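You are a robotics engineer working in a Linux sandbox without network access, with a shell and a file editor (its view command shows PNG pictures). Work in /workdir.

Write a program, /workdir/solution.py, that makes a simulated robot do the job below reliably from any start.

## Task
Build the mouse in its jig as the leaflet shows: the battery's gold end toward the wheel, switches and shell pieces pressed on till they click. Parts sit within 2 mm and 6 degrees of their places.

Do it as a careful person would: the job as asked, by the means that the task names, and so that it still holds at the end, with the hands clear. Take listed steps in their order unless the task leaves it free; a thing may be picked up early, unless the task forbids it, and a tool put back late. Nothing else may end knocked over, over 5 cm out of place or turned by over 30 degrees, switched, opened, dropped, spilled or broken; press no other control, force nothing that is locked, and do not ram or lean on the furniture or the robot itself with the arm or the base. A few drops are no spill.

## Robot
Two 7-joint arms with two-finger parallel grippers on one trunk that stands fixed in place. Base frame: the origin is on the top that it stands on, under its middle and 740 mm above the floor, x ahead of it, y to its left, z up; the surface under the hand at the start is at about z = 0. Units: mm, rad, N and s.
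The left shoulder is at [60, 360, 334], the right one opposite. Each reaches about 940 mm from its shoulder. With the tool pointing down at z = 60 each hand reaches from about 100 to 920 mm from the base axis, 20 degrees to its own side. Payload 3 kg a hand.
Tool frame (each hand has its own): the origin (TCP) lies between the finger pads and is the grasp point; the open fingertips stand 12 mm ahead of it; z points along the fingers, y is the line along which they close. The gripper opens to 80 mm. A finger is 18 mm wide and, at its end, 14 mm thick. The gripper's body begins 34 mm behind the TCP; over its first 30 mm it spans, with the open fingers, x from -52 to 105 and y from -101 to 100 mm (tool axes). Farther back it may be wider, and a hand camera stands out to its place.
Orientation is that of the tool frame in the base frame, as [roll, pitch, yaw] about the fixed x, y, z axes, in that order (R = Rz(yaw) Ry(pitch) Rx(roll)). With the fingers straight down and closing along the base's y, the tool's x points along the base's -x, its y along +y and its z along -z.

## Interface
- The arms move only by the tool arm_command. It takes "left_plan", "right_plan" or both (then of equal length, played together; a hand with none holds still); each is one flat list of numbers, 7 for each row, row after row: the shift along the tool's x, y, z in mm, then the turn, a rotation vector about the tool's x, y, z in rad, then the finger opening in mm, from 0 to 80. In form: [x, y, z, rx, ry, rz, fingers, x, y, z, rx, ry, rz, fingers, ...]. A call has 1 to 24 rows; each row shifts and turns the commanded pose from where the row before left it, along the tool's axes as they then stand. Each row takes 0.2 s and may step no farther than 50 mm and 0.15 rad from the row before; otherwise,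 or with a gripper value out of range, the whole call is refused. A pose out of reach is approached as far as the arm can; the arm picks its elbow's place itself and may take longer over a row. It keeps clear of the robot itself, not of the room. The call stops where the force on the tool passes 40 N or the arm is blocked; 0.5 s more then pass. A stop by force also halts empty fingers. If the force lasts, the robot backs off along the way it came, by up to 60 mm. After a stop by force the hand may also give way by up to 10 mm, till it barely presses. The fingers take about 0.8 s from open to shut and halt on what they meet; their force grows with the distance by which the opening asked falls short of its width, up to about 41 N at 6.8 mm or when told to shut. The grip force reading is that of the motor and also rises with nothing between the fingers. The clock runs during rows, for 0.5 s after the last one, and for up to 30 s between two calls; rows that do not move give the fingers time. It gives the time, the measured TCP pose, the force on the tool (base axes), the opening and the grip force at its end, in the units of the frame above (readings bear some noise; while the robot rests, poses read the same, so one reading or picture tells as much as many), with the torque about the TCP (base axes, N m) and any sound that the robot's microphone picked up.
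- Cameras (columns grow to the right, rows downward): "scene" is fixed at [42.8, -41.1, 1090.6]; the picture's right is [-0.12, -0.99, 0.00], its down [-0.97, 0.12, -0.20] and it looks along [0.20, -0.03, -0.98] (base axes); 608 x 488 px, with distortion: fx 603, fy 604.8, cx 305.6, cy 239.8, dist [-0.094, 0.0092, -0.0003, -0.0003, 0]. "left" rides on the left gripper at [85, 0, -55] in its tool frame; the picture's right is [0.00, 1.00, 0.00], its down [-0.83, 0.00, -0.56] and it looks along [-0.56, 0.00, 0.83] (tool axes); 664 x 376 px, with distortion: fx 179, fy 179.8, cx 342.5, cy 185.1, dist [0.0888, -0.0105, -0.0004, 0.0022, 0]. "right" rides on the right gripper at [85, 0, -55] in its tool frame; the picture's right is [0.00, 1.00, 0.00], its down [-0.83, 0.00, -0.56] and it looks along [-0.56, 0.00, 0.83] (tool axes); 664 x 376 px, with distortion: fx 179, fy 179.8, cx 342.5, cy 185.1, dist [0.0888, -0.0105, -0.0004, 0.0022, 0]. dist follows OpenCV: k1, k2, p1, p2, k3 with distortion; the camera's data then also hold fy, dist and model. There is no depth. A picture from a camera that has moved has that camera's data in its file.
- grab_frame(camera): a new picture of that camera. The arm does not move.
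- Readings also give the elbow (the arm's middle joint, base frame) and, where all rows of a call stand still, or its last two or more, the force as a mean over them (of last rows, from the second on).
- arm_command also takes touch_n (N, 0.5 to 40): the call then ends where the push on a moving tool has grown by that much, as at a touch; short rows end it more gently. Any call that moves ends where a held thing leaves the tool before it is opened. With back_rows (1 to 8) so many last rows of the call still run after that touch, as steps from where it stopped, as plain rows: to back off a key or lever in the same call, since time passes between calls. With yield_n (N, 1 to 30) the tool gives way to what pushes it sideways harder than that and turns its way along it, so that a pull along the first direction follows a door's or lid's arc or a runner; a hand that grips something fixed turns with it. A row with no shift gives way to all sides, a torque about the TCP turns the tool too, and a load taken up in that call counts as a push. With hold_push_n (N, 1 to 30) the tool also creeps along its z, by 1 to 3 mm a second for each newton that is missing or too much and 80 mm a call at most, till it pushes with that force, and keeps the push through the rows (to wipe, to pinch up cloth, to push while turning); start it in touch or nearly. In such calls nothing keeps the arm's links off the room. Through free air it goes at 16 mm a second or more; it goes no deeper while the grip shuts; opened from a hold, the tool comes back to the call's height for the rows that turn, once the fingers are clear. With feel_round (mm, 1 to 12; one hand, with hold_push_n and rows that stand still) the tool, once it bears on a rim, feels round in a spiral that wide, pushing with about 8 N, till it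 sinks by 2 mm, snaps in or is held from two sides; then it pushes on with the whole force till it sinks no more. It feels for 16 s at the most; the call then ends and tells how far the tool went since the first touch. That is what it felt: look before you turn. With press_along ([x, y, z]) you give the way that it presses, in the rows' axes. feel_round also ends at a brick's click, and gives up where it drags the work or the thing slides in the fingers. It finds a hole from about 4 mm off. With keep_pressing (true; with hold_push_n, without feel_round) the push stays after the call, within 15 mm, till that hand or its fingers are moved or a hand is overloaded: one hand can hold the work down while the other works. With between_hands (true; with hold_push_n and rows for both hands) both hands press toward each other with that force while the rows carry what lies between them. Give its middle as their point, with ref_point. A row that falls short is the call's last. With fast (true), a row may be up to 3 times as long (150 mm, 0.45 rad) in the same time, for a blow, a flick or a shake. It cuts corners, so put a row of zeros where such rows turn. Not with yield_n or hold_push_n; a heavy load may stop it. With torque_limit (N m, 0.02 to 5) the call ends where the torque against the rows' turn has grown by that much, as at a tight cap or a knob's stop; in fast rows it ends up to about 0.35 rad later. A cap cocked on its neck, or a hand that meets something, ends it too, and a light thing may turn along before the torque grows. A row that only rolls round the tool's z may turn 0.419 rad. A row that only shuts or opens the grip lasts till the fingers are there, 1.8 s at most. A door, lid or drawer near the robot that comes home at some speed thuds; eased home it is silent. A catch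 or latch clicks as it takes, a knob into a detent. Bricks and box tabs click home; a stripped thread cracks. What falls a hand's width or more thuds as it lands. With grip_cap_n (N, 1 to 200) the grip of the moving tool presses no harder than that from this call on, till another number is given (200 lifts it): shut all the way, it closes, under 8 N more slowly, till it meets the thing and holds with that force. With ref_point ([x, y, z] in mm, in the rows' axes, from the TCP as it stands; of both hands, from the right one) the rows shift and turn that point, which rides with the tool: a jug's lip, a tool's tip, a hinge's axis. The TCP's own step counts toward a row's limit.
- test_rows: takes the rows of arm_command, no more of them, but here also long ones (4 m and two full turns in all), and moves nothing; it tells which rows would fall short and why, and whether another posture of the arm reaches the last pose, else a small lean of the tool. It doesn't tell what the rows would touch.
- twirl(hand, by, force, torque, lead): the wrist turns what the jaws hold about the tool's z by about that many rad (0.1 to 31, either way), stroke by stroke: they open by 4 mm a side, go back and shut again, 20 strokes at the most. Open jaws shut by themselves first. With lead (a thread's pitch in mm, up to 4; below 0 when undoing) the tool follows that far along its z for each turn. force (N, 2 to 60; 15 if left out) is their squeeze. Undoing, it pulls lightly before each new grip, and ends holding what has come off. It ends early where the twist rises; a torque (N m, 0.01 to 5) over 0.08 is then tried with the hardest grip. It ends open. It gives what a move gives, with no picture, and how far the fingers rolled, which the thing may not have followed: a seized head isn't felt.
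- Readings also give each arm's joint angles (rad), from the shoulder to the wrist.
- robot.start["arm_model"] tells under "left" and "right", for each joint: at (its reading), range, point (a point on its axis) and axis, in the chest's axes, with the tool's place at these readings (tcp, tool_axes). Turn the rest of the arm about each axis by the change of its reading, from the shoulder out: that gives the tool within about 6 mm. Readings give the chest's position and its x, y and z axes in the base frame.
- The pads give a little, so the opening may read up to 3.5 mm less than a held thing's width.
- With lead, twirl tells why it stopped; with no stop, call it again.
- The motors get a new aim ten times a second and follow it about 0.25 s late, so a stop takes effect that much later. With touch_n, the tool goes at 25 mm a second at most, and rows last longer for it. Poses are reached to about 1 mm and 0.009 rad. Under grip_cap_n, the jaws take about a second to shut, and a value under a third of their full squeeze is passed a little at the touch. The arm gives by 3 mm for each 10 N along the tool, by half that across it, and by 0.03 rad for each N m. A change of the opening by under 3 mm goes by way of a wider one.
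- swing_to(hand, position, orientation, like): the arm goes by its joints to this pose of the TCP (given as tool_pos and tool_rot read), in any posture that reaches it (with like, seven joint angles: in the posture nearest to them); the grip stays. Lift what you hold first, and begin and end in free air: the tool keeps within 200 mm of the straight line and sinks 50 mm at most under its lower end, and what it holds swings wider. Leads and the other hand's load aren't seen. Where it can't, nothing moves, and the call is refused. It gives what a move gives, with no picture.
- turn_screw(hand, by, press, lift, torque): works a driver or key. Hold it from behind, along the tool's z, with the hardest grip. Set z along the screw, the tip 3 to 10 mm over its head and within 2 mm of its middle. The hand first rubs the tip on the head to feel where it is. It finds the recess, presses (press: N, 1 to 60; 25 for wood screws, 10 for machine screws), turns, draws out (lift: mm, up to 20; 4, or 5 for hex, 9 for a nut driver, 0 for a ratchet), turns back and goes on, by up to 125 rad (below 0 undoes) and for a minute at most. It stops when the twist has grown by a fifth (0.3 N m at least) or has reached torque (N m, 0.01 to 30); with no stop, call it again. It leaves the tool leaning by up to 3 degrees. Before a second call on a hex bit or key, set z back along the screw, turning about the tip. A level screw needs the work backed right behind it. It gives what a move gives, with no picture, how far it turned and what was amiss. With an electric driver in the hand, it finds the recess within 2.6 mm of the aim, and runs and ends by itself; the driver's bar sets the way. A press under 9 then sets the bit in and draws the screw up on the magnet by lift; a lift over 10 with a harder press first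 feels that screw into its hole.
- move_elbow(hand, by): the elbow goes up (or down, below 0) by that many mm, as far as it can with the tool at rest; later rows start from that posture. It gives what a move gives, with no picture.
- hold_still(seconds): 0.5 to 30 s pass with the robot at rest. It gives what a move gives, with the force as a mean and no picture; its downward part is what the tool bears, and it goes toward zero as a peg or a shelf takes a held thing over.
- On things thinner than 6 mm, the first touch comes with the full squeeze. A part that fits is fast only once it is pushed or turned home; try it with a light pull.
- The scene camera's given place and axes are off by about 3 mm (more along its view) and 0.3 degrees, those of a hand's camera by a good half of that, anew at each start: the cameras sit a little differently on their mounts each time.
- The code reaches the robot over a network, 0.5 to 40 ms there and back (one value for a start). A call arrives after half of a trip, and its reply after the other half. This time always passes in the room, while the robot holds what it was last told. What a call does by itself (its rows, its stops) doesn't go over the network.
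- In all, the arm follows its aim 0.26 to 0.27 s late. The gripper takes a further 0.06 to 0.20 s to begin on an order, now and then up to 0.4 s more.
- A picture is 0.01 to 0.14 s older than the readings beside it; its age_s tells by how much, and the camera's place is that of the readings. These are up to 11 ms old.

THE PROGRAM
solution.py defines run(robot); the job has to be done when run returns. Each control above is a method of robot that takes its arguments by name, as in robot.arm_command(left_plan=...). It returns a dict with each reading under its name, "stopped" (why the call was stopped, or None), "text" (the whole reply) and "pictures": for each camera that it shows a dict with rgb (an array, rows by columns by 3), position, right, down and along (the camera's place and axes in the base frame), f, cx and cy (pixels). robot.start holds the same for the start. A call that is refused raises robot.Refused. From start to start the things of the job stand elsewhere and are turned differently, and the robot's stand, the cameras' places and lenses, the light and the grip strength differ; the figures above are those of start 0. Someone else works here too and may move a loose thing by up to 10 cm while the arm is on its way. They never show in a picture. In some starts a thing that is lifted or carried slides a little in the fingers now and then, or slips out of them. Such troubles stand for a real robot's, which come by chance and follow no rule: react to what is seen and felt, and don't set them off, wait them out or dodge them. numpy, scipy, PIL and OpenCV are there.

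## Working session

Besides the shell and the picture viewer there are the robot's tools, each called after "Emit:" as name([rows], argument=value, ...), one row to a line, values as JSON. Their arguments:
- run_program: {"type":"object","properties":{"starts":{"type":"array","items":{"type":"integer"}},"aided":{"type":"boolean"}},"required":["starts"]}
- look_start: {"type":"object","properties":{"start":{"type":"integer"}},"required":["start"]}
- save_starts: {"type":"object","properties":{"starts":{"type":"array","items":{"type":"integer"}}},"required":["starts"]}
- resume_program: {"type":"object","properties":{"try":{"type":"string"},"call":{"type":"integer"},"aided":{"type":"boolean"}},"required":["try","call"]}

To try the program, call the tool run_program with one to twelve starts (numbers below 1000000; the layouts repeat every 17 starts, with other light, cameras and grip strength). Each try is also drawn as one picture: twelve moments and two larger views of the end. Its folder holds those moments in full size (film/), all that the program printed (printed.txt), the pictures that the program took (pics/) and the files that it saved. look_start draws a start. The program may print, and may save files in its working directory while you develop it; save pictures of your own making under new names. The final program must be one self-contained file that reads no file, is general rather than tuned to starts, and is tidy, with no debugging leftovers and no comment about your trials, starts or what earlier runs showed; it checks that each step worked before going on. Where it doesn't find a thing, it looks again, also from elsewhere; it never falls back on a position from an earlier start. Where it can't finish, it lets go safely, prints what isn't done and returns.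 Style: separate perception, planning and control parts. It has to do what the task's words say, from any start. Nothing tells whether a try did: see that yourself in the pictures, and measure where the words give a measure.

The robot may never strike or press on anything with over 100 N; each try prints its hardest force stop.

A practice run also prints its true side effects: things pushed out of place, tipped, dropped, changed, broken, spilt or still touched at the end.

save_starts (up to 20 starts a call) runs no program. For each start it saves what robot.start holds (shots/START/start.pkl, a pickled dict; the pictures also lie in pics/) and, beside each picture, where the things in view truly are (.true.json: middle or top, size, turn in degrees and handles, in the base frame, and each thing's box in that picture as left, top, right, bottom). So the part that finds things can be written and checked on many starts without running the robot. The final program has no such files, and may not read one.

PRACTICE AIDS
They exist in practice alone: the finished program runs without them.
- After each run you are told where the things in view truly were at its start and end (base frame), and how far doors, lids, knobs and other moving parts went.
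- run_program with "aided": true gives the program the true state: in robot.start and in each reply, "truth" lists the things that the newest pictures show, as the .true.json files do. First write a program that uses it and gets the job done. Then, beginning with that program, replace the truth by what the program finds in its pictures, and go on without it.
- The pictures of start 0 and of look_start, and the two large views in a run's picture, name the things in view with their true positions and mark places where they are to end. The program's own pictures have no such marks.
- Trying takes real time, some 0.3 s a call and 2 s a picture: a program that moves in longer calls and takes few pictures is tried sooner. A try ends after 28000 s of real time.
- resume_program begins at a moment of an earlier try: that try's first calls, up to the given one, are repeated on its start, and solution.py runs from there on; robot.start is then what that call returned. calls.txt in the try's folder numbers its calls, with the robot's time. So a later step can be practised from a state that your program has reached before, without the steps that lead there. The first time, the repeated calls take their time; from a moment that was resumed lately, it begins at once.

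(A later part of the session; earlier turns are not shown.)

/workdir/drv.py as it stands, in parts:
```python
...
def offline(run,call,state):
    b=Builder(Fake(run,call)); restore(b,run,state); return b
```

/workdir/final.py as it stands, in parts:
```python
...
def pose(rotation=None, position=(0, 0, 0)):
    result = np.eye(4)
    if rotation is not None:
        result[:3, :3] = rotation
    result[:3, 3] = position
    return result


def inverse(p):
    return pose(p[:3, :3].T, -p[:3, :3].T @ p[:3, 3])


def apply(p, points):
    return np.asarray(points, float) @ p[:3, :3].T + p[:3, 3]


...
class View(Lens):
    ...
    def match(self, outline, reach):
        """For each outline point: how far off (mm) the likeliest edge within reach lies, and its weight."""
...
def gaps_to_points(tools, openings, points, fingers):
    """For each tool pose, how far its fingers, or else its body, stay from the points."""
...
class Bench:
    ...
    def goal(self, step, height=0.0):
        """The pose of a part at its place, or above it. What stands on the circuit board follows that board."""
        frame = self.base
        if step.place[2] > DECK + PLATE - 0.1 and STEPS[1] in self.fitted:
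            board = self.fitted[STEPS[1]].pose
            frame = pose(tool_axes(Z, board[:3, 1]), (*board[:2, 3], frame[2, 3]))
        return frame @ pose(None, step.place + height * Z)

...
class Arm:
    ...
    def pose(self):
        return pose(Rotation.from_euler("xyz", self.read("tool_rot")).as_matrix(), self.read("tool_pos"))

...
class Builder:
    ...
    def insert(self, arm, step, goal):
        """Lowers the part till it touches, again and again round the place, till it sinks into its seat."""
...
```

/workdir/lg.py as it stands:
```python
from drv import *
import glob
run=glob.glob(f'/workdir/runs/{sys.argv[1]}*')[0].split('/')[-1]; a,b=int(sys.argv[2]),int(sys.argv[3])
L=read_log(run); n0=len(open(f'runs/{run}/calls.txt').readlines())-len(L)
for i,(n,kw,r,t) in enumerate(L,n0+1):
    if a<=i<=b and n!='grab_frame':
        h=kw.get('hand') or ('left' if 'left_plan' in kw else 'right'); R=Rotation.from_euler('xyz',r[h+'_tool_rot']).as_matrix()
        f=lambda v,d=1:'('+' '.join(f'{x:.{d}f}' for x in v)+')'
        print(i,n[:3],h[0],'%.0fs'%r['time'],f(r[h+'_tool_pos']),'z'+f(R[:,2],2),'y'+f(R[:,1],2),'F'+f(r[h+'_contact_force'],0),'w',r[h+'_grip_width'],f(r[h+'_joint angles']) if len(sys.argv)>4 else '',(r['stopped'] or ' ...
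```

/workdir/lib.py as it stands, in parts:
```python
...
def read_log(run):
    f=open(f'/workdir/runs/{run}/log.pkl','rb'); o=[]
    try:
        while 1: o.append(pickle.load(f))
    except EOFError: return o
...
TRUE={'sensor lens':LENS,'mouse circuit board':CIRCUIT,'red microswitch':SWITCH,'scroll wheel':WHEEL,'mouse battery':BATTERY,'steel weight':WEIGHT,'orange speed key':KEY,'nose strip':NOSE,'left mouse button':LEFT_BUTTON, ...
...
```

```bash
cd /workdir && python lg.py 033_start69 715 745; cat ot.sh; ./ot.sh 033_start69 690 780; python lg.py 033_start71 266 280;  ./ot.sh 033_start71 255 290
```

```text
715 arm r 1218s (330.5 38.1 41.9) z(-0.11 -0.73 -0.67) y(-0.97 0.24 -0.10) F(-0 -0 1) w 52.7  ght hand): the force on the tool changed by as muc pop
716 swi r 1219s (329.5 38.4 44.4) z(-0.11 -0.73 -0.67) y(-0.97 0.24 -0.10) F(1 -1 0) w 52.7   
717 arm r 1221s (330.0 38.4 41.5) z(-0.11 -0.73 -0.67) y(-0.97 0.23 -0.10) F(0 -0 1) w 50.7  ght hand): the force on the tool changed by as muc 
718 swi r 1223s (332.3 40.4 48.5) z(-0.10 -0.73 -0.68) y(-0.97 0.23 -0.10) F(4 7 11) w 15.7   pop
719 arm r 1224s (334.4 43.2 50.1) z(-0.09 -0.73 -0.67) y(-0.97 0.22 -0.12) F(4 3 4) w 10.9  ght hand): the force on the tool changed by as muc 
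720 swi r 1225s (332.1 40.9 50.2) z(-0.09 -0.73 -0.68) y(-0.97 0.22 -0.11) F(9 10 10) w 11.0   
721 arm r 1227s (333.5 42.3 51.1) z(-0.08 -0.74 -0.67) y(-0.97 0.22 -0.12) F(4 2 4) w 9.4  ght hand): the force on the tool changed by as muc 
722 swi r 1228s (331.7 40.2 51.1) z(-0.09 -0.73 -0.68) y(-0.97 0.22 -0.11) F(11 10 12) w 10.1   
723 arm r 1229s (332.9 41.4 52.3) z(-0.08 -0.73 -0.68) y(-0.97 0.22 -0.12) F(4 2 4) w 9.1  ght hand): the force on the tool changed by as muc 
724 swi r 1230s (331.4 39.3 51.9) z(-0.09 -0.73 -0.68) y(-0.97 0.22 -0.11) F(13 12 12) w 9.1   
725 arm r 1232s (331.2 41.3 52.0) z(-0.09 -0.73 -0.67) y(-0.97 0.22 -0.11) F(3 4 4) w 7.8  ght hand): the force on the tool changed by as muc 
726 swi r 1232s (329.2 39.3 52.1) z(-0.10 -0.73 -0.68) y(-0.97 0.23 -0.11) F(11 15 14) w 8.2   
727 arm r 1234s (330.2 41.4 53.3) z(-0.09 -0.73 -0.68) y(-0.97 0.23 -0.11) F(2 3 4) w 6.7  ght hand): the force on the tool changed by as muc 
728 swi r 1235s (328.5 39.1 53.4) z(-0.10 -0.73 -0.68) y(-0.97 0.22 -0.10) F(8 17 15) w 6.7   
729 arm r 1236s (326.7 40.2 51.4) z(-0.10 -0.73 -0.68) y(-0.97 0.23 -0.10) F(1 1 2) w 0.0  ght hand): the force on the tool passed its limit  pop
730 arm r 1238s (325.9 40.3 109.1) z(-0.10 -0.73 -0.68) y(-0.97 0.23 -0.10) F(0 -0 0) w 0.0   
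731 swi r 1240s (338.9 100.7 114.3) z(-0.08 -0.29 -0.95) y(-1.00 -0.00 0.09) F(-1 0 -0) w 0.0   
733 swi r 1242s (338.8 20.2 114.3) z(-0.08 -0.29 -0.95) y(-1.00 -0.00 0.09) F(0 -0 -0) w 0.0   
735 swi r 1244s (338.2 200.6 114.9) z(-0.08 -0.29 -0.95) y(-1.00 0.00 0.09) F(-1 -0 0) w 0.0   
737 swi r 1246s (412.4 295.0 72.1) z(-0.01 0.10 -1.00) y(-1.00 -0.09 0.00) F(-0 -1 0) w 0.0   
739 swi r 1248s (432.7 167.0 151.0) z(-0.10 -0.12 -0.99) y(-0.97 0.22 0.08) F(1 0 -0) w 0.0   
740 swi r 1250s (379.6 -470.3 469.8) z(0.00 -0.00 -1.00) y(-0.00 1.00 -0.00) F(0 -0 -1) w 0.0   
741 swi l 1253s (346.3 -5.4 70.9) z(0.08 -0.04 -1.00) y(0.38 0.92 -0.00) F(0 0 0) w 0.1   
743 swi l 1256s (320.0 -18.0 125.1) z(0.03 0.04 -1.00) y(0.88 -0.47 0.01) F(-0 -1 0) w 0.1   
744 swi l 1260s (282.5 41.0 85.0) z(-0.22 0.34 -0.91) y(-0.84 -0.54 0.00) F(1 1 1) w 0.1   
#!/bin/bash
# ot.sh RUN from to : lines of out.txt between step headers with call numbers in [from,to)
awk -v a=$2 -v b=$3 '/^[0-9]+ /{n=$1} n>=a && n<b' runs/$1/out.txt | sed "/^Traceback/,\$d" | grep -v REFUSED | sed -E 's/\[[0-9]+s cpu [0-9]+s\]//; s/ +/ /g; s/\[ /[/g; s/ \]/]/g; s/array//g' | cut -c1-170
730 left button 
 in mouse 747 [(([-5., 40., 28.]), 0.35, True), (([-7., 37., 29.]), 0.13, True)]
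 in mouse 747 [(([-3., 40., 28.]), 0.83, True), (([-3., 38., 30.]), 0.33, True)]
 again 1.14 0.29 cost 1.7
 grasp left [-0.11 0.13 -0.18] [0.1 0. 0.] width 54.0 of 56.0 [0.3 0.7 0.2] 0
 held 3 [-0.2 1.38 0.14] [7.2 -2.3 -0.5] 67 0.6 54.0
 hover 773 left [-21.81 31.34 20.96] [-35.5 -175.2 -11.8]
 held 1 [0.08 0.11 0.23] [0.4 0.2 -0.1] 32 0.34 54.0
 poke [-0.15 -0.08 4.32] False 54.0
 base 783 [0.22 -1.43 -0.07] [-0. 0. -1.7] 1.27 placed [0.34 0.61 1.09] [-0.6 2.1 0.] 0.99 true [-0.2 -0.2 -0.9] yaw -91.0 tilt 2
 press [-0.3 0.23 -0.35] [-0.2 0.1 -0.1] True [-33.17 20.1 45.61]
 base 792 [0.53 -0.87 -0.07] [-0. 0. -1.8] 1.33 placed [-0.28 0.09 0.06] [0.5 0.4 1.] 0.91 true [-0.3 0.6 0.1] yaw -91.0 tilt 0
 still weight 1.34 [0.13 0.04 0.07] [-0. -0.1 0.]
 still weight 1.14 [0.24 0.31 0.02] [-0.1 0. 0.]
266 swi l 399s (307.3 0.6 129.1) z(-0.04 0.26 -0.97) y(-0.43 -0.88 -0.22) F(0 -1 -0) w 16.8   
267 swi l 401s (300.2 0.3 109.8) z(-0.00 -0.00 -1.00) y(-0.01 -1.00 0.00) F(0 0 -0) w 16.8   
268 arm l 402s (307.2 0.7 77.3) z(-0.00 0.00 -1.00) y(-0.01 -1.00 -0.00) F(-0 -0 -0) w 14.7   
270 arm l 403s (307.3 0.6 57.5) z(-0.00 0.00 -1.00) y(-0.01 -1.00 -0.00) F(-0 -0 -0) w 14.7   
271 swi l 404s (305.4 0.2 55.0) z(-0.00 0.00 -1.00) y(-0.01 -1.00 -0.00) F(-0 -1 -1) w 14.7   
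272 swi l 405s (306.0 0.0 43.3) z(-0.00 0.00 -1.00) y(-0.01 -1.00 -0.00) F(0 0 1) w 14.7   
273 arm l 406s (305.2 -0.3 44.0) z(-0.00 -0.00 -1.00) y(-0.01 -1.00 0.00) F(0 0 0) w 5.6  ft hand): the force on the tool passed its limit a 
274 arm l 407s (302.1 0.0 109.7) z(-0.00 -0.00 -1.00) y(-0.01 -1.00 0.00) F(1 0 0) w 6.1   
276 swi l 408s (333.9 -86.4 109.5) z(0.00 -0.00 -1.00) y(-0.00 -1.00 0.00) F(0 0 0) w 6.1   
277 arm l 409s (335.4 -86.4 76.4) z(0.00 -0.00 -1.00) y(-0.00 -1.00 0.00) F(0 -1 -0) w 6.1   
279 swi l 410s (334.0 -85.7 70.0) z(0.00 -0.00 -1.00) y(-0.00 -1.00 0.00) F(-0 0 0) w 6.1   
280 arm l 416s (334.4 -85.9 54.8) z(0.00 -0.00 -1.00) y(-0.00 -1.00 0.00) F(1 -1 2) w 6.1   
259 wheel 
 review 265 [0.42 -0.07 -0.19] [0.1 -0. -0.6] 0.92
 again 0.46 0.17 cost 1.3
 grasp left [-0.28 -0.14 0.98] [-0.2 0.2 0.] width 5.6 of 7.2 [0. 0.2 0.3] 0
 held 1 [0.06 -0.27 0.08] [-0.5 -0. -0.2] 14 0.59 6.1
 hover 277 left [-0. -0.27 18.08] [127.3 127.3 -0.]
 held 1 [0.05 -0.33 0.05] [-0.7 -0. -0.3] 15 0.62 6.1
 poke [0.09 0.15 0.22] False 6.1
 base 288 [0.62 0.49 -0.03] [0. -0. 0.2] 1.69 placed [-0.94 -0.01 -0.49] [-0. 6.2 -0.2] 0.97 true [0.3 -1.1 0.9] yaw -90.0 tilt 18
 base 294 [0.81 0.56 -0.06] [0. -0. 0.2] 1.7 placed [-0.55 -0.12 -0.49] [0. 2.5 0.9] 1.03 true [0.3 -0.5 0.9] yaw -90.0 tilt 18
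 still wheel 1.03 [-0.03 -0.03 -0.01] [-0.1 0. -0.1]
```

```bash
cd /workdir && cat > hs.py <<'E'
from drv import *
import glob,collections
for pat in sys.argv[1:]:
  for d in sorted(glob.glob(f'/workdir/runs/{pat}*')):
    run=d.split('/')[-1]
    if not os.path.exists(d+'/log.pkl'): continue
    print(run,' '.join(f'{i}:{r["heard"]}' for i,(n,kw,r,t) in enumerate(read_log(run),1) if r.get('heard')))
E
python hs.py 033 032; python lg.py 033_start69 700 716; ./ot.sh 033_start69 560 730; python - <<'E'
import sys; sys.path.insert(0,'/workdir')
from drv import *
L=read_log('033_start69')
print(L[714][2]['text'][:1200])
for i in range(560,len(L)):
    T=L[i][2].get('truth')
    if T: print(i+1,[(t['name'][:6],np.round(t['centre'],1).tolist(),t['yaw'],t.get('tilt')) for t in T if 'nose' in t['name'] or 'key' in t['name'] or 'base' in t['name']]) if i%5==0 else 0
E
```

```text
033_start66 205:snap 233:snap 433:snap 503:snap 579:snap 756:pop 766:snap 821:snap
033_start67 203:snap 245:snap 424:snap 486:snap 560:snap 622:pop 632:snap 684:snap
033_start68 197:snap 221:snap 377:snap 440:snap 511:pop 521:snap 610:snap 664:snap
033_start69 213:snap 251:snap 492:snap 555:snap 658:thud 715:pop 718:pop 729:pop 786:snap 815:thud 864:snap 915:snap
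033_start70 195:snap 216:snap
033_start71 217:snap 252:snap 430:snap 492:snap 539:thud 639:pop 653:snap 724:snap 791:thud 897:snap
033_start72 193:snap 222:snap 435:snap 501:snap 575:snap 706:snap 746:pop 777:snap
033_start73 200:snap 221:snap 394:snap 467:snap 575:pop 602:snap 678:snap 721:snap
033_start74 180:snap 201:snap 330:snap
033_start79 184:snap 227:snap 545:snap 634:snap 760:pop 771:snap
032_start58 205:snap 227:snap 769:snap 869:snap 933:pop 944:snap 1022:snap 1093:snap
032_start59 206:snap 229:snap 710:snap 772:snap
032_start60 192:snap 210:thud 250:snap 461:snap 536:snap 562:thud 618:thud 716:pop 726:snap
032_start61 208:snap 230:snap
032_start63 202:snap 224:snap 394:snap 541:snap
032_start64 233:snap 276:snap 425:thud 528:snap 592:snap 726:thud
032_start65 250:snap 273:snap 467:snap 484:thud 546:snap 612:pop 622:snap 683:snap 816:snap
032_start66 
700 arm l 1184s (408.7 95.6 218.5) z(-0.27 -0.89 -0.37) y(0.94 -0.15 -0.32) F(-0 -0 -0) w 0.1   
702 arm l 1185s (428.0 167.4 247.6) z(-0.27 -0.89 -0.37) y(0.94 -0.15 -0.32) F(-1 0 0) w 0.1   
703 swi l 1189s (380.0 470.8 470.4) z(0.00 -0.00 -1.00) y(0.00 1.00 -0.00) F(-0 0 0) w 0.1   
704 swi r 1194s (305.7 18.3 174.3) z(-0.38 0.02 -0.92) y(-0.76 0.56 0.33) F(-0 1 -0) w 52.7   
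705 swi r 1198s (342.3 91.2 151.2) z(0.11 0.87 -0.49) y(0.98 -0.01 0.19) F(-0 0 -0) w 52.7   
706 swi l 1202s (399.9 198.3 235.0) z(-0.69 -0.64 -0.34) y(0.35 -0.70 0.62) F(-2 -0 1) w 0.1   
707 arm l 1204s (343.7 147.3 208.9) z(-0.70 -0.64 -0.33) y(0.35 -0.70 0.62) F(0 -0 0) w 0.1   
709 arm l 1205s (399.8 199.1 236.6) z(-0.70 -0.64 -0.33) y(0.35 -0.70 0.62) F(-0 1 -0) w 0.1   
710 swi l 1210s (380.0 470.2 470.5) z(-0.00 0.00 -1.00) y(0.00 1.00 0.00) F(1 1 -0) w 0.1   
711 swi r 1214s (330.2 37.3 110.3) z(-0.11 -0.73 -0.68) y(-0.96 0.24 -0.10) F(0 -1 -0) w 52.7   
712 arm r 1216s (331.2 38.3 51.0) z(-0.11 -0.73 -0.67) y(-0.97 0.24 -0.10) F(-0 0 -0) w 52.7   
714 swi r 1216s (330.2 38.2 44.9) z(-0.11 -0.73 -0.67) y(-0.97 0.24 -0.10) F(0 -0 -0) w 52.7   
715 arm r 1218s (330.5 38.1 41.9) z(-0.11 -0.73 -0.67) y(-0.97 0.24 -0.10) F(-0 -0 1) w 52.7  ght hand): the force on the tool changed by as muc pop
716 swi r 1219s (329.5 38.4 44.4) z(-0.11 -0.73 -0.67) y(-0.97 0.24 -0.10) F(1 -1 0) w 52.7   
562 left button 
 again 0.91 0.24 cost 3.5
 grasp left [-0.06 0.22 -0.13] [-0. -0.1 -0.1] width 8.9 of 10.0 [0.4 0. -0.2] 0
 held 3 [-0.01 0.69 -3.35] [5.2 8. -0.7] -17 -0.19 8.9
 laid 590 [410. -25. 22.] [0.2 0.15 0.87] [0.1 -0.1 0.3] [0.89 -0.12 -0.44]
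 examined 597 [410. -25. 22.] 1318 2 False ('left button', ([409.3, -22.7, 20.]), 0.89)
 again 0.78 0.19 cost 3.4
 grasp left [0.79 0.44 0.07] [-0. -0. -0.1] width 9.0 of 10.0 [-0.2 0.2 0.4] 0
!! 607 it slipped out of the fingers 
607 left button 
 examined 614 [397. 15. 25.] 1013 2 False ('left button', ([397.9, 8.5, 20.2]), 1.06)
 again 0.79 0.38 cost 3.4
 grasp left [0.27 0.18 0.37] [0. -0. -0.1] width 9.0 of 10.0 [-0.2 -0.3 -0.7] 0
 held 3 [-0.2 -0.95 -1.49] [6.6 -2.5 -1.] 20 0.19 9.0
 held 2 [-2.18 1.12 -0.29] [1.8 0.2 -1.3] 75 0.59 9.0
 grasp right [-0.32 -0.53 0.3] [0.1 -0.3 0.3] width 51.8 of 56.0 [0. -0.4 -0.6] 0
!! 648 the other hand missed it 
648 left button 
!! 658 it slipped out of the fingers 
658 left button 
 examined 668 [335. 57. 25.] 344 3 True ('left button', ([341.1, 46.8, 28.7]), 0.6)
 again 0.95 0.53 cost 0.3
 grasp right [-0.11 -0.23 -0.11] [-0. -0.1 -0.1] width 57.8 of 59.3 [-0.3 -0.5 0.6] 0
 laid 680 [410. -25. 29.] [-0.29 -0.13 0.74] [-0. 0.1 0.2] [-0.96 -0.04 -0.26]
 examined 687 [410. -25. 29.] 914 2 False ('left button', ([411.4, -36.2, 21.5]), 1.21)
 again 1.16 0.37 cost 3.9
 grasp right [0.29 0.16 0.56] [0.2 0.1 0.2] width 53.0 of 56.0 [0.8 1.2 2.1] 1.2
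 held 3 [-0.26 -1.76 -0.12] [-3.7 -2. -4.2] 87 0.62 52.7
 hover 712 right [-23.58 30.5 20.] [162.5 -23.5 72.5]
 held 1 [0.18 -0.15 0.01] [-0. -1.3 1.2] 106 1.05 52.7
 poke [-0.06 0.2 9.94] False 52.7
 poke [-0.27 -0.28 9.55] False 50.7
 poke [-4.88 4.47 17.88] False 10.9
 poke [-3.82 3.71 18.8] False 9.4
 poke [-3. 3.08 20.] False 9.1
 poke [-3.01 1.26 19.78] False 7.8
 poke [-3.26 0.19 21.11] False 6.7
!! 729 it slipped out of the fingers 
time: 1218.4
left_tool_pos: [380.1, 470.1, 470.3]
left_tool_rot: [3.138, -0.003, 3.14]
left_contact_force: [0.0, 0.0, -0.3]
left_moment: [0.01, 0.01, -0.04]
left_grip_width: 0.1
left_gripper_force: 18.7
left_joint angles: [-0.316, -0.695, -0.009, 2.356, -0.009, 1.484, -0.325]
left_elbow: [-69.1, 314.5, 630.6]
right_tool_pos: [330.5, 38.1, 41.9]
right_tool_rot: [-2.997, -0.822, -1.918]
right_contact_force: [-0.1, -0.2, 0.8]
right_moment: [0.03, 0.02, 0.01]
right_grip_width: 52.7
right_gripper_force: 22.7
right_joint angles: [1.056, 0.74, 0.021, 1.787, -0.269, 1.422, -0.056]
right_elbow: [194.9, -119.0, 511.8]
right joints allow a turn about the tool's z of: [2.443, -4.014]
chest position: [0.1, -0.0, 333.9]
chest axes: [[1.0, 0.0, 0.0], [0.0, 1.0, 0.0], [0.0, 0.0, 1.0]]
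heard: pop
stopped in row 7 (right hand): the force on the tool changed by as much as was asked; the commanded pose now lies on the row's line, as far along as the tool got
561 [('nose s', [351.0, 15.0, 27.0], -88.0, 0), ('orange', [313.0, 14.0, 37.0], -88.0, 0), ('grey m', [300.0, 14.0, 19.0], -90.0, 0)]
566 [('nose s', [351.0, 15.0, 27.0], -88.0, 0), ('orange', [313.0, 14.0, 37.0], -88.0, 0), ('grey m', [300.0, 14.0, 19.0], -90.0, 0)]
571 [('nose s', [351.0, 15.0, 27.0], -88.0, 0), ('orange', [313.0, 14.0, 37.0], -88.0, 0), ('grey m', [300.0, 14.0, 19.0], -90.0, 0)]
576 [('nose s', [351.0, 15.0, 27.0], -88.0, 0), ('orange', [313.0, 14.0, 37.0], -88.0, 0), ('grey m', [300.0, 14.0, 19.0], -90.0, 0)]
581 [('nose s', [351.0, 15.0, 27.0], -88.0, 0), ('orange', [313.0, 14.0, 37.0], -88.0, 0), ('grey m', [300.0, 14.0, 19.0], -90.0, 0)]
586 [('nose s', [351.0, 15.0, 27.0], -88.0, 0), ('orange', [313.0, 14.0, 37.0], -88.0, 0), ('grey m', [300.0, 14.0, 19.0], -90.0, 0)]
591 [('nose s', [351.0, 15.0, 27.0], -88.0, 0), ('orange', [313.0, 14.0, 37.0], -88.0, 0), ('grey m', [300.0, 14.0, 19.0], -90.0, 0)]
596 [('nose s', [351.0, 15.0, 27.0], -88.0, 0), ('orange', [313.0, 14.0, 37.0], -88.0, 0), ('grey m', [300.0, 14.0, 19.0], -90.0, 0)]
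601 [('nose s', [351.0, 15.0, 27.0], -88.0, 0), ('orange', [313.0, 14.0, 37.0], -88.0, 0), ('grey m', [300.0, 14.0, 19.0], -90.0, 0)]
606 [('nose s', [351.0, 15.0, 27.0], -88.0, 0), ('orange', [313.0, 14.0, 37.0], -88.0, 0), ('grey m', [300.0, 14.0, 19.0], -90.0, 0)]
611 [('nose s', [351.0, 15.0, 27.0], -88.0, 0), ('orange', [313.0, 14.0, 37.0], -88.0, 0), ('grey m', [300.0, 14.0, 19.0], -90.0, 0)]
616 [('nose s', [351.0, 15.0, 27.0], -88.0, 0), ('orange', [313.0, 14.0, 37.0], -88.0, 0), ('grey m', [300.0, 14.0, 19.0], -90.0, 0)]
621 [('nose s', [351.0, 15.0, 27.0], -88.0, 0), ('orange', [313.0, 14.0, 37.0], -88.0, 0), ('grey m', [300.0, 14.0, 19.0], -90.0, 0)]
626 [('nose s', [351.0, 15.0, 27.0], -88.0, 0), ('orange', [313.0, 14.0, 37.0], -88.0, 0), ('grey m', [300.0, 14.0, 19.0], -90.0, 0)]
631 [('nose s', [351.0, 15.0, 27.0], -88.0, 0), ('orange', [313.0, 14.0, 37.0], -88.0, 0), ('grey m', [300.0, 14.0, 19.0], -90.0, 0)]
636 [('nose s', [351.0, 15.0, 27.0], -88.0, 0), ('orange', [313.0, 14.0, 37.0], -88.0, 0), ('grey m', [300.0, 14.0, 19.0], -90.0, 0)]
641 [('nose s', [351.0, 15.0, 27.0], -88.0, 0), ('orange', [313.0, 14.0, 37.0], -88.0, 0), ('grey m', [300.0, 14.0, 19.0], -90.0, 0)]
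646 [('nose s', [351.0, 15.0, 27.0], -88.0, 0), ('orange', [313.0, 14.0, 37.0], -88.0, 0), ('grey m', [300.0, 14.0, 19.0], -90.0, 0)]
651 [('nose s', [351.0, 15.0, 27.0], -88.0, 0), ('orange', [313.0, 14.0, 37.0], -88.0, 0), ('grey m', [300.0, 14.0, 19.0], -90.0, 0)]
656 [('nose s', [351.0, 15.0, 27.0], -88.0, 0), ('orange', [313.0, 14.0, 37.0], -88.0, 0), ('grey m', [300.0, 14.0, 19.0], -90.0, 0)]
661 [('nose s', [351.0, 15.0, 27.0], -88.0, 0), ('orange', [313.0, 14.0, 37.0], -87.0, 0), ('grey m', [300.0, 14.0, 19.0], -90.0, 0)]
666 [('nose s', [351.0, 15.0, 27.0], -88.0, 0), ('orange', [313.0, 14.0, 37.0], -87.0, 0), ('grey m', [300.0, 14.0, 19.0], -90.0, 0)]
671 [('nose s', [351.0, 15.0, 27.0], -88.0, 0), ('orange', [313.0, 14.0, 37.0], -87.0, 0), ('grey m', [300.0, 14.0, 19.0], -90.0, 0)]
676 [('nose s', [351.0, 15.0, 27.0], -88.0, 0), ('orange', [312.0, 14.0, 37.0], -87.0, 0), ('grey m', [299.0, 15.0, 19.0], -90.0, 0)]
681 [('nose s', [351.0, 15.0, 27.0], -88.0, 0), ('orange', [312.0, 14.0, 37.0], -87.0, 0), ('grey m', [299.0, 15.0, 19.0], -90.0, 0)]
686 [('nose s', [351.0, 15.0, 27.0], -88.0, 0), ('orange', [312.0, 14.0, 37.0], -87.0, 0), ('grey m', [299.0, 15.0, 19.0], -90.0, 0)]
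691 [('nose s', [351.0, 15.0, 27.0], -88.0, 0), ('orange', [312.0, 14.0, 37.0], -87.0, 0), ('grey m', [299.0, 15.0, 19.0], -90.0, 0)]
696 [('nose s', [351.0, 15.0, 27.0], -88.0, 0), ('orange', [312.0, 14.0, 37.0], -87.0, 0), ('grey m', [299.0, 15.0, 19.0], -90.0, 0)]
701 [('nose s', [351.0, 15.0, 27.0], -88.0, 0), ('orange', [312.0, 14.0, 37.0], -87.0, 0), ('grey m', [299.0, 15.0, 19.0], -90.0, 0)]
706 [('nose s', [351.0, 15.0, 27.0], -88.0, 0), ('orange', [312.0, 14.0, 37.0], -87.0, 0), ('grey m', [299.0, 15.0, 19.0], -90.0, 0)]
711 [('nose s', [351.0, 15.0, 27.0], -88.0, 0), ('orange', [312.0, 14.0, 37.0], -87.0, 0), ('grey m', [299.0, 15.0, 19.0], -90.0, 0)]
716 [('nose s', [351.0, 15.0, 27.0], -88.0, 0), ('orange', [312.0, 14.0, 36.0], -87.0, 0), ('grey m', [299.0, 15.0, 19.0], -90.0, 0)]
721 [('nose s', [349.0, 12.0, 26.0], -93.0, 11), ('orange', [311.0, 14.0, 37.0], -89.0, 1), ('grey m', [299.0, 15.0, 19.0], -92.0, 0)]
726 [('nose s', [349.0, 11.0, 27.0], -90.0, 15), ('orange', [311.0, 13.0, 37.0], -89.0, 2), ('grey m', [299.0, 15.0, 19.0], -92.0, 0)]
731 [('nose s', [350.0, 13.0, 28.0], -86.0, 0), ('orange', [311.0, 14.0, 36.0], -92.0, 5), ('grey m', [299.0, 15.0, 19.0], -92.0, 0)]
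736 [('nose s', [350.0, 13.0, 28.0], -86.0, 0), ('grey m', [299.0, 15.0, 19.0], -92.0, 0)]
741 [('nose s', [350.0, 13.0, 28.0], -86.0, 0), ('grey m', [299.0, 15.0, 19.0], -92.0, 0)]
746 [('nose s', [350.0, 13.0, 28.0], -86.0, 0), ('orange', [311.0, 14.0, 36.0], -92.0, 5), ('grey m', [299.0, 15.0, 19.0], -92.0, 0)]
751 [('nose s', [350.0, 13.0, 28.0], -86.0, 0), ('orange', [311.0, 14.0, 36.0], -92.0, 5), ('grey m', [299.0, 15.0, 19.0], -92.0, 0)]
756 [('nose s', [350.0, 13.0, 28.0], -86.0, 0), ('orange', [312.0, 14.0, 36.0], -92.0, 5), ('grey m', [299.0, 15.0, 19.0], -92.0, 0)]
761 [('nose s', [350.0, 13.0, 28.0], -86.0, 0), ('orange', [312.0, 14.0, 36.0], -92.0, 5), ('grey m', [299.0, 15.0, 19.0], -92.0, 0)]
766 [('nose s', [350.0, 13.0, 28.0], -86.0, 0), ('orange', [312.0, 14.0, 36.0], -92.0, 5), ('grey m', [299.0, 15.0, 19.0], -92.0, 0)]
771 [('nose s', [350.0, 13.0, 28.0], -86.0, 0), ('orange', [312.0, 14.0, 36.0], -92.0, 5), ('grey m', [299.0, 15.0, 19.0], -92.0, 0)]
776 [('nose s', [351.0, 13.0, 28.0], -86.0, 0), ('orange', [312.0, 14.0, 36.0], -92.0, 5), ('grey m', [299.0, 15.0, 19.0], -92.0, 0)]
781 [('nose s', [351.0, 13.0, 28.0], -88.0, 0), ('orange', [311.0, 14.0, 36.0], -92.0, 5), ('grey m', [299.0, 15.0, 19.0], -92.0, 0)]
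786 [('nose s', [351.0, 13.0, 28.0], -88.0, 0), ('orange', [312.0, 14.0, 36.0], -92.0, 5), ('grey m', [299.0, 15.0, 19.0], -92.0, 0)]
791 [('nose s', [351.0, 13.0, 28.0], -88.0, 0), ('orange', [312.0, 14.0, 36.0], -92.0, 5), ('grey m', [299.0, 15.0, 19.0], -92.0, 0)]
796 [('nose s', [351.0, 13.0, 28.0], -88.0, 0), ('orange', [312.0, 14.0, 36.0], -92.0, 5), ('grey m', [299.0, 15.0, 19.0], -92.0, 0)]
801 [('nose s', [351.0, 13.0, 28.0], -88.0, 0), ('orange', [312.0, 14.0, 36.0], -92.0, 5), ('grey m', [299.0, 15.0, 19.0], -92.0, 0)]
806 [('nose s', [351.0, 13.0, 28.0], -88.0, 0), ('orange', [312.0, 14.0, 36.0], -92.0, 5), ('grey m', [299.0, 15.0, 19.0], -92.0, 0)]
811 [('nose s', [351.0, 13.0, 28.0], -88.0, 0), ('orange', [312.0, 14.0, 36.0], -92.0, 5), ('grey m', [299.0, 15.0, 19.0], -92.0, 0)]
816 [('nose s', [351.0, 13.0, 28.0], -88.0, 0), ('orange', [312.0, 14.0, 36.0], -92.0, 5), ('grey m', [299.0, 15.0, 19.0], -92.0, 0)]
821 [('nose s', [351.0, 13.0, 28.0], -88.0, 0), ('orange', [312.0, 14.0, 36.0], -92.0, 5), ('grey m', [299.0, 15.0, 19.0], -92.0, 0)]
826 [('nose s', [351.0, 13.0, 28.0], -88.0, 0), ('orange', [312.0, 14.0, 36.0], -92.0, 5), ('grey m', [299.0, 15.0, 19.0], -92.0, 0)]
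831 [('nose s', [351.0, 13.0, 28.0], -88.0, 0), ('orange', [312.0, 14.0, 36.0], -92.0, 5), ('grey m', [299.0, 15.0, 19.0], -92.0, 0)]
836 [('nose s', [351.0, 13.0, 28.0], -88.0, 0), ('orange', [312.0, 14.0, 36.0], -92.0, 5), ('grey m', [299.0, 15.0, 19.0], -92.0, 0)]
841 [('nose s', [351.0, 13.0, 28.0], -88.0, 0), ('orange', [312.0, 14.0, 36.0], -92.0, 5), ('grey m', [299.0, 15.0, 19.0], -92.0, 0)]
846 [('nose s', [351.0, 13.0, 28.0], -88.0, 0), ('orange', [312.0, 14.0, 36.0], -92.0, 5), ('grey m', [299.0, 15.0, 19.0], -92.0, 0)]
851 [('nose s', [351.0, 13.0, 28.0], -88.0, 0), ('orange', [312.0, 14.0, 36.0], -92.0, 5), ('grey m', [299.0, 15.0, 19.0], -92.0, 0)]
856 [('nose s', [351.0, 14.0, 28.0], -88.0, 0), ('orange', [312.0, 15.0, 36.0], -92.0, 5), ('grey m', [300.0, 15.0, 19.0], -92.0, 0)]
861 [('nose s', [351.0, 14.0, 28.0], -88.0, 0), ('orange', [312.0, 15.0, 36.0], -92.0, 5), ('grey m', [300.0, 15.0, 19.0], -92.0, 0)]
866 [('nose s', [352.0, 14.0, 28.0], -90.0, 0), ('orange', [312.0, 15.0, 36.0], -91.0, 5), ('grey m', [300.0, 15.0, 19.0], -91.0, 0)]
871 [('nose s', [352.0, 14.0, 28.0], -90.0, 0), ('orange', [312.0, 15.0, 36.0], -91.0, 5), ('grey m', [300.0, 15.0, 19.0], -91.0, 0)]
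876 [('nose s', [352.0, 14.0, 28.0], -90.0, 0), ('orange', [312.0, 15.0, 36.0], -91.0, 5), ('grey m', [300.0, 15.0, 19.0], -91.0, 0)]
881 [('nose s', [352.0, 14.0, 28.0], -90.0, 0), ('grey m', [300.0, 15.0, 19.0], -91.0, 0)]
886 [('nose s', [352.0, 14.0, 28.0], -90.0, 0), ('grey m', [300.0, 15.0, 19.0], -91.0, 0)]
891 [('nose s', [352.0, 14.0, 28.0], -90.0, 0), ('orange', [312.0, 15.0, 36.0], -91.0, 5), ('grey m', [300.0, 15.0, 19.0], -91.0, 0)]
896 [('nose s', [352.0, 14.0, 28.0], -90.0, 0), ('orange', [312.0, 15.0, 36.0], -91.0, 5), ('grey m', [300.0, 15.0, 19.0], -91.0, 0)]
901 [('nose s', [352.0, 14.0, 28.0], -90.0, 0), ('orange', [312.0, 15.0, 36.0], -91.0, 5), ('grey m', [300.0, 15.0, 19.0], -91.0, 0)]
906 [('nose s', [352.0, 15.0, 28.0], -89.0, 0), ('orange', [313.0, 15.0, 36.0], -90.0, 5), ('grey m', [301.0, 15.0, 19.0], -90.0, 0)]
911 [('nose s', [352.0, 15.0, 28.0], -89.0, 0), ('orange', [313.0, 15.0, 36.0], -90.0, 5), ('grey m', [301.0, 15.0, 19.0], -90.0, 0)]
916 [('nose s', [352.0, 15.0, 28.0], -89.0, 0), ('orange', [313.0, 15.0, 36.0], -90.0, 8), ('grey m', [301.0, 15.0, 19.0], -90.0, 0)]
921 [('nose s', [352.0, 15.0, 28.0], -89.0, 0), ('orange', [313.0, 15.0, 36.0], -90.0, 8), ('grey m', [301.0, 15.0, 19.0], -90.0, 0)]
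```

```bash
cd /workdir && cat > pp.py <<'E'
from drv import *
import glob,collections
for pat in sys.argv[1:]:
  for d in sorted(glob.glob(f'/workdir/runs/{pat}*')):
    run=d.split('/')[-1]
    if not os.path.exists(d+'/log.pkl'): continue
    L=read_log(run)
    for i,(n,kw,r,t) in enumerate(L):
        if 'pop' in str(r.get('heard')):
            h=kw.get('hand') or ('left' if 'left_plan' in kw else 'right')
            P=np.reshape(kw.get(h+'_plan',[0]*7),(-1,7))
            print(run,i+1,n,{k:v for k,v in kw.items() if k in('touch_n','grip_cap_n')},len(P),P[0].round(1),'w',L[i-1][2][h+'_grip_width'],r[h+'_grip_width'],'F',L[i-1][2][h+'_contact_force'],r[h+'_contact_force'],(r['stopped'] or '')[:20])
            def st(j):
                o={}
                for k in range(max(0,j-40),min(j+1,len(L))):
                    c=collections.Counter()
                    for t in L[k][2].get('truth') or []:
                        if t['name'] in TRUE or 'base' in t['name']:
                            c[t['name']]+=1; o[t['name'][:9]+str(c[t['name']])]=(*t['centre'],t['yaw'],t.get('tilt'))
                return o
            S=[st(j) for j in(i-1,i,i+3,len(L))]
            for k in S[0]:
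                if S[0][k]!=S[1][k] or S[0][k]!=S[2][k]: print('    ',k,*[' '.join(f'{x:.0f}' for x in s[k] if x is not None)+' |' for s in S])
E
python pp.py 033_start66 033_start67 033_start68 033_start71 033_start72 033_start73 033_start79 032
```

```text
033_start66 756 arm_command {'touch_n': 4} 12 [ 0.1 -0.1  0.7  0.   0.   0.   0. ] w 53.0 53.0 F [-0.4, 0.0, -0.6] [-0.5, 0.6, 1.3] 
     sensor le1 262 -35 22 -90 0 | 261 -35 22 -90 0 | 261 -36 22 -91 0 | 261 -34 22 -90 0 |
     mouse cir1 276 -35 30 -91 0 | 275 -35 30 -91 0 | 275 -36 30 -91 0 | 275 -34 30 -90 0 |
     steel wei1 226 -18 22 -98 0 | 226 -18 22 -99 0 | 225 -18 22 -99 0 | 225 -17 22 -98 0 |
     steel wei2 226 -52 22 100 0 | 226 -52 21 100 0 | 225 -52 22 99 0 | 225 -51 22 100 0 |
     scroll wh1 284 -35 37 -91 18 | 283 -35 37 -91 19 | 282 -36 37 -91 18 | 283 -33 37 -90 18 |
     mouse bat1 225 -34 22 -90 34 | 225 -34 22 -90 34 | 224 -35 22 -90 32 | 224 -34 22 -89 34 |
     red micro1 287 -47 27 89 0 | 286 -48 27 89 0 | 286 -49 27 89 0 | 286 -46 27 90 0 |
     nose stri1 302 -35 27 -89 0 | 301 -35 27 -90 5 | 301 -36 27 -87 0 | 301 -34 27 -87 0 |
     orange sp1 263 -35 37 -90 0 | 262 -35 37 -90 0 | 262 -36 37 -90 0 | 262 -34 37 -89 0 |
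     left mous1 281 -18 33 -89 0 | 280 -18 33 -90 0 | 280 -19 33 -90 0 | 280 -17 33 -89 0 |
     right mou1 280 -51 45 -91 0 | 280 -52 38 -91 0 | 280 -52 33 -90 3 | 280 -50 33 -90 0 |
     grey mous1 250 -35 19 -90 0 | 250 -35 19 -90 0 | 249 -35 19 -91 0 | 249 -34 19 -89 0 |
033_start67 622 arm_command {'touch_n': 4} 12 [-0.  -0.   0.7  0.   0.   0.   0. ] w 54.4 54.4 F [0.4, 0.7, 0.4] [0.3, 0.7, 0.0] stopped in row 12 (l
     sensor le1 312 14 22 -91 0 | 312 15 22 -90 0 | 312 15 22 -90 0 | 312 16 22 -91 0 |
     mouse cir1 327 14 30 -90 0 | 326 14 30 -90 0 | 326 14 30 -90 0 | 326 16 30 -91 0 |
     steel wei1 277 -2 22 24 0 | 277 -2 21 25 0 | 277 -2 22 25 0 | 277 -1 22 24 0 |
     steel wei2 277 31 22 -35 0 | 277 31 21 -34 0 | 277 31 22 -34 0 | 277 33 22 -35 0 |
     scroll wh1 335 14 37 -91 18 | 334 14 37 -90 18 | 334 14 37 -90 18 | 334 15 37 -91 18 |
     mouse bat1 277 14 22 -91 12 | 277 14 21 -90 11 | 277 14 21 -90 11 | 277 16 22 -91 11 |
     red micro1 338 26 27 90 0 | 338 27 27 90 0 | 338 27 27 90 0 | 338 28 27 89 0 |
     red micro2 338 1 27 89 0 | 338 2 27 89 0 | 338 2 27 89 0 | 337 3 27 88 0 |
     nose stri1 352 14 27 -92 0 | 352 14 27 -92 4 | 352 14 27 -91 0 | 353 15 27 -92 0 |
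     orange sp1 314 14 37 -90 0 | 314 14 36 -90 0 | 314 14 37 -90 0 | 314 16 37 -91 0 |
     left mous1 331 31 33 -90 0 | 331 31 32 -90 0 | 331 31 33 -90 0 | 332 32 33 -90 0 |
     right mou1 332 -3 45 -91 1 | 332 -2 39 -91 1 | 332 -2 33 -91 2 | 331 -1 33 -91 0 |
     grey mous1 301 14 19 -91 0 | 301 14 19 -90 0 | 301 14 19 -90 0 | 301 16 19 -91 0 |
033_start68 511 arm_command {'touch_n': 6} 12 [0.  0.  0.7 0.  0.  0.  0. ] w 54.3 54.3 F [-0.1, 0.8, -0.1] [0.8, -0.3, 0.3] stopped in row 12 (l
     sensor le1 261 -85 22 90 0 | 261 -85 22 89 0 | 260 -85 22 89 0 | 263 -86 22 89 0 |
     mouse cir1 275 -85 30 -90 0 | 275 -85 30 -91 0 | 275 -86 30 -91 0 | 277 -86 30 -91 0 |
     steel wei1 226 -67 22 -138 0 | 226 -67 21 -138 0 | 226 -68 22 -139 0 | 228 -68 22 -138 0 |
     steel wei2 225 -101 22 170 0 | 225 -101 21 170 0 | 225 -102 22 169 0 | 227 -102 22 170 0 |
     scroll wh1 283 -85 37 -91 18 | 283 -85 37 -91 18 | 282 -86 37 -91 18 | 285 -87 37 -91 18 |
     mouse bat1 225 -84 22 -90 11 | 225 -84 21 -91 11 | 224 -84 21 -91 11 | 227 -85 21 -91 11 |
     red micro1 286 -72 27 -90 0 | 286 -73 27 -91 0 | 286 -73 27 -91 0 | 288 -99 27 -92 0 |
     red micro2 286 -98 27 -91 0 | 286 -98 27 -92 0 | 285 -99 27 -92 0 | 288 -99 27 -92 0 |
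     nose stri1 301 -85 27 -89 0 | 300 -85 27 -85 4 | 301 -86 27 -86 0 | 303 -86 27 -91 0 |
     orange sp1 262 -85 37 -91 0 | 262 -85 36 -91 0 | 262 -85 37 -92 0 | 265 -86 37 -91 0 |
     left mous1 280 -68 45 -92 2 | 281 -69 40 -92 2 | 281 -69 33 -91 2 | 282 -69 33 -89 0 |
     grey mous1 249 -85 19 -90 0 | 249 -85 19 -91 0 | 249 -85 19 -91 0 | 252 -86 19 -91 0 |
033_start71 639 arm_command {'touch_n': 6} 12 [-0.   0.   0.7  0.   0.   0.   0. ] w 54.0 54.0 F [-0.2, 0.5, -0.3] [-0.5, 1.0, 1.8] stopped in row 8 (le
     sensor le1 311 -85 22 90 0 | 311 -85 22 90 0 | 311 -86 22 90 0 | 311 -84 22 90 0 |
     mouse cir1 325 -85 30 -90 0 | 325 -85 30 -90 0 | 325 -86 30 -90 0 | 325 -84 30 -90 0 |
     steel wei1 275 -69 22 35 0 | 275 -69 21 35 0 | 275 -69 21 35 0 | 276 -68 22 35 0 |
     steel wei2 276 -102 22 -51 0 | 275 -102 21 -52 0 | 275 -102 21 -52 0 | 276 -101 22 -51 0 |
     scroll wh1 333 -85 37 -90 19 | 332 -85 37 -90 19 | 332 -85 37 -90 18 | 333 -84 37 -90 162 |
     mouse bat1 275 -85 22 90 104 | 275 -85 21 90 103 | 275 -85 21 90 104 | 275 -84 22 90 102 |
     nose stri1 351 -86 27 -89 0 | 350 -85 27 -89 4 | 351 -86 27 -89 0 | 351 -84 27 -92 0 |
     orange sp1 312 -86 37 -90 0 | 312 -86 36 -90 0 | 312 -86 36 -90 0 | 312 -84 37 -90 0 |
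     left mous1 330 -70 45 -93 1 | 330 -71 43 -93 1 | 330 -69 45 -92 1 | 330 -68 33 -90 0 |Traceback (most recent call last):
  File "/workdir/pp.py", line 12, in <module>
    print(run,i+1,n,{k:v for k,v in kw.items() if k in('touch_n','grip_cap_n')},len(P),P[0].round(1),'w',L[i-1][2][h+'_grip_width'],r[h+'_grip_width'],'F',L[i-1][2][h+'_contact_force'],r[h+'_contact_force'],(r['stopped'] or '')[:20])
                                                                                                         ~~~~~~~~~^^^^^^^^^^^^^^^^^
KeyError: 'left_grip_width'
```

```bash
cd /workdir && cat > t12.py <<'E'
from drv import *
import glob,re
for pat in sys.argv[1:]:
  for d in sorted(glob.glob(f'/workdir/runs/{pat}*')):
    run=d.split('/')[-1]
    if not os.path.exists(d+'/log.pkl'): continue
    L=read_log(run); cur=None
    for line in open(d+'/out.txt'):
        m=re.match(r'(\d+) (\w+ \w+)',line)
        if m: cur=m.group(2); st=int(m.group(1))
        m=re.match(r'  hover (\d+) (\w+)',line)
        if m and cur and 'button' in cur:
            n=int(m.group(1)); h=m.group(2)
            b=offline(run,n,st)
            for i in range(n+1,n+12):
                nm,kw,r,t=L[i]
                if 'touch_n' in kw:
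                    T=pose(Rotation.from_euler('xyz',r[h+'_tool_rot']).as_matrix(),r[h+'_tool_pos']); w=r[h+'_grip_width']
                    g=[gaps_to_points(T[None],np.array([w]),apply(b.bench.goal(STEPS[k]),STEPS[k].kind.shape.skin),True)[0] for k in(9,8,4)]
                    R=inverse(b.bench.base)@T
                    print(run,cur,i+1,'gap nose,key,wheel',np.round(g,1),'w',w,R[:3,3].round(1),'z',R[:3,2].round(2),'y',R[:3,1].round(2),r.get('heard') or '')
                elif nm=='arm_command': break
E
python t12.py 033 032
```

```text
033_start66 left button 567 gap nose,key,wheel [ 2.2 19.2  8.6] w 53.7 [-21.9  32.2  32.7] z [-0.    0.03 -1.  ] y [-0.37 -0.93 -0.03] 
033_start66 left button 569 gap nose,key,wheel [ 1.  19.6  9. ] w 53.7 [-22.1  32.7  28.5] z [-0.    0.03 -1.  ] y [-0.37 -0.93 -0.03] 
033_start66 right button 756 gap nose,key,wheel [-0.5 12.4  5.2] w 53.0 [14.6 27.4 30.4] z [ 0.04  0.12 -0.99] y [-0.3   0.95  0.1 ] pop
033_start67 left button 550 gap nose,key,wheel [ 0.4 16.3  8.5] w 54.2 [-18.9  31.7  28.5] z [-0.22  0.09 -0.97] y [0.37 0.93 0.  ] 
033_start67 right button 622 gap nose,key,wheel [ 0.4 21.4  9.6] w 54.4 [22.3 33.2 25.5] z [-0.04 -0.01 -1.  ] y [-0.38  0.92  0.01] pop
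033_start68 left button 509 gap nose,key,wheel [ 2.  19.2  9.3] w 54.3 [-21.5  32.9  32.2] z [ 0.03 -0.02 -1.  ] y [ 0.38  0.93 -0.01] 
033_start68 left button 511 gap nose,key,wheel [ 0.7 19.6  9.4] w 54.3 [-21.7  33.   28.7] z [ 0.03 -0.02 -1.  ] y [ 0.38  0.93 -0.01] pop
033_start68 right button 604 gap nose,key,wheel [ 2.3 18.6  9.4] w 54.2 [20.9 32.9 33.3] z [ 0.02 -0.01 -1.  ] y [-0.38  0.93 -0.02] 
033_start68 right button 606 gap nose,key,wheel [ 1.5 19.2  8.4] w 54.2 [21.4 31.9 33.6] z [ 0.02 -0.01 -1.  ] y [-0.38  0.93 -0.02] 
033_start68 right button 608 gap nose,key,wheel [ 1.8 18.4 10.5] w 54.3 [20.5 34.  29.1] z [ 0.02 -0.01 -1.  ] y [-0.38  0.92 -0.01] 
033_start69 left button 715 gap nose,key,wheel [ 5.3 16.   8.5] w 52.7 [-23.6  30.7  30. ] z [ 0.73 -0.11 -0.67] y [-0.24 -0.97 -0.1 ] pop
033_start69 left button 717 gap nose,key,wheel [ 4.3 16.1  7. ] w 50.7 [-23.9  30.2  29.6] z [ 0.73 -0.11 -0.67] y [-0.24 -0.97 -0.1 ] 
033_start69 left button 719 gap nose,key,wheel [11.9 12.1  9.3] w 10.9 [-28.7  34.6  38.2] z [ 0.73 -0.09 -0.67] y [-0.23 -0.97 -0.12] 
033_start69 left button 721 gap nose,key,wheel [12.  11.   8.7] w 9.4 [-27.8  33.7  39.2] z [ 0.74 -0.08 -0.67] y [-0.22 -0.97 -0.12] 
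033_start69 left button 723 gap nose,key,wheel [12.1 10.   8.3] w 9.1 [-26.9  33.1  40.4] z [ 0.73 -0.08 -0.68] y [-0.22 -0.97 -0.12] 
033_start69 left button 776 gap nose,key,wheel [ 0.1 22.5  7.6] w 54.0 [-22.   31.3  25.3] z [ 0.01  0.13 -0.99] y [0.39 0.91 0.13] 
033_start69 right button 853 gap nose,key,wheel [ 1.9 23.7  9.1] w 53.7 [26.1 32.1 24.3] z [-0.49 -0.05 -0.87] y [ 0.31 -0.94 -0.12] 
033_start71 left button 637 gap nose,key,wheel [ 1.8 19.9  8.6] w 54.0 [-20.7  33.5  33.2] z [-0.02 -0.01 -1.  ] y [ 0.42  0.91 -0.02] 
033_start71 left button 639 gap nose,key,wheel [ 0.3 18.9  7.1] w 54.0 [-19.8  32.   32.8] z [-0.02 -0.01 -1.  ] y [ 0.42  0.91 -0.02] pop
033_start71 left button 641 gap nose,key,wheel [ 1.  19.4  7.7] w 54.0 [-20.3  32.6  32.8] z [-0.02 -0.01 -1.  ] y [ 0.42  0.91 -0.02] 
033_start71 left button 643 gap nose,key,wheel [-1.  19.   7.1] w 53.3 [-19.8  32.4  28.9] z [-0.02 -0.01 -1.  ] y [ 0.42  0.91 -0.02] 
033_start71 right button 714 gap nose,key,wheel [-0.1 16.9  7.8] w 54.3 [18.1 31.6 26.2] z [ 0.22  0.1  -0.97] y [ 0.38 -0.92 -0.01] 
033_start72 left button 565 gap nose,key,wheel [ 1.5 19.3  9.2] w 53.4 [-22.5  31.9  28.7] z [ 0.02  0.06 -1.  ] y [0.33 0.94 0.06] 
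033_start72 right button 694 gap nose,key,wheel [ 2.  10.9  9.3] w 53.6 [17.2 30.6 31.3] z [-0.03 -0.   -1.  ] y [ 0.23 -0.97 -0.01] 
033_start72 right button 696 gap nose,key,wheel [ 0.3 12.3  9.1] w 53.6 [17.7 30.4 26.8] z [-0.03 -0.   -1.  ] y [ 0.23 -0.97 -0.01] 
033_start73 left button 568 gap nose,key,wheel [ 1.3 18.1  8.5] w 54.3 [-21.1  31.5  32.7] z [-0.   -0.02 -1.  ] y [ 0.34  0.94 -0.02] 
033_start73 left button 570 gap nose,key,wheel [ 0.9 18.   8. ] w 54.3 [-21.   31.1  32.8] z [-0.   -0.03 -1.  ] y [ 0.34  0.94 -0.02] 
033_start73 left button 572 gap nose,key,wheel [ 0.8 18.2  8.2] w 54.3 [-21.2  31.2  32.3] z [-0.   -0.03 -1.  ] y [ 0.34  0.94 -0.02] 
033_start73 left button 574 gap nose,key,wheel [ 1.4 17.8  8.6] w 54.3 [-20.9  31.7  32.6] z [-0.   -0.03 -1.  ] y [ 0.34  0.94 -0.02] 
033_start73 left button 576 gap nose,key,wheel [ 1.  16.5  7.9] w 54.3 [-19.5  31.   33.3] z [-0.   -0.03 -1.  ] y [ 0.34  0.94 -0.02] 
033_start73 right button 668 gap nose,key,wheel [ 0.7 19.2  9.4] w 54.3 [21.4 32.7 27.4] z [-0.01  0.01 -1.  ] y [ 0.37 -0.93 -0.01] 
033_start79 left button 760 gap nose,key,wheel [ 0.6 17.6  9.5] w 54.3 [-20.8  32.4  28.1] z [-0.01 -0.03 -1.  ] y [-0.33 -0.94  0.03] pop
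032_start58 left button 933 gap nose,key,wheel [-0.5 18.8  7. ] w 54.5 [-19.5  31.6  26.1] z [ 0.46 -0.19 -0.87] y [-0.37 -0.93  0.  ] pop
032_start58 right button 1011 gap nose,key,wheel [-0.1 20.   8. ] w 54.5 [20.  32.5 25.3] z [-0.47 -0.19 -0.86] y [-0.37  0.93 -0.  ] 
032_start60 left button 716 gap nose,key,wheel [ 0.  23.4 10.9] w 54.5 [-23.2  33.7  24. ] z [ 0.26 -0.11 -0.96] y [-0.39 -0.92  0.01] pop
032_start65 left button 612 gap nose,key,wheel [-0.3 22.4  9. ] w 54.6 [-23.   33.   24.7] z [ 0.22 -0.1  -0.97] y [-0.38 -0.93  0.01] pop
032_start65 right button 683 gap nose,key,wheel [-0.4 21.3  6.9] w 54.2 [21.1 32.3 25. ] z [-0.5  -0.2  -0.84] y [-0.38  0.92  0.01] snap
```

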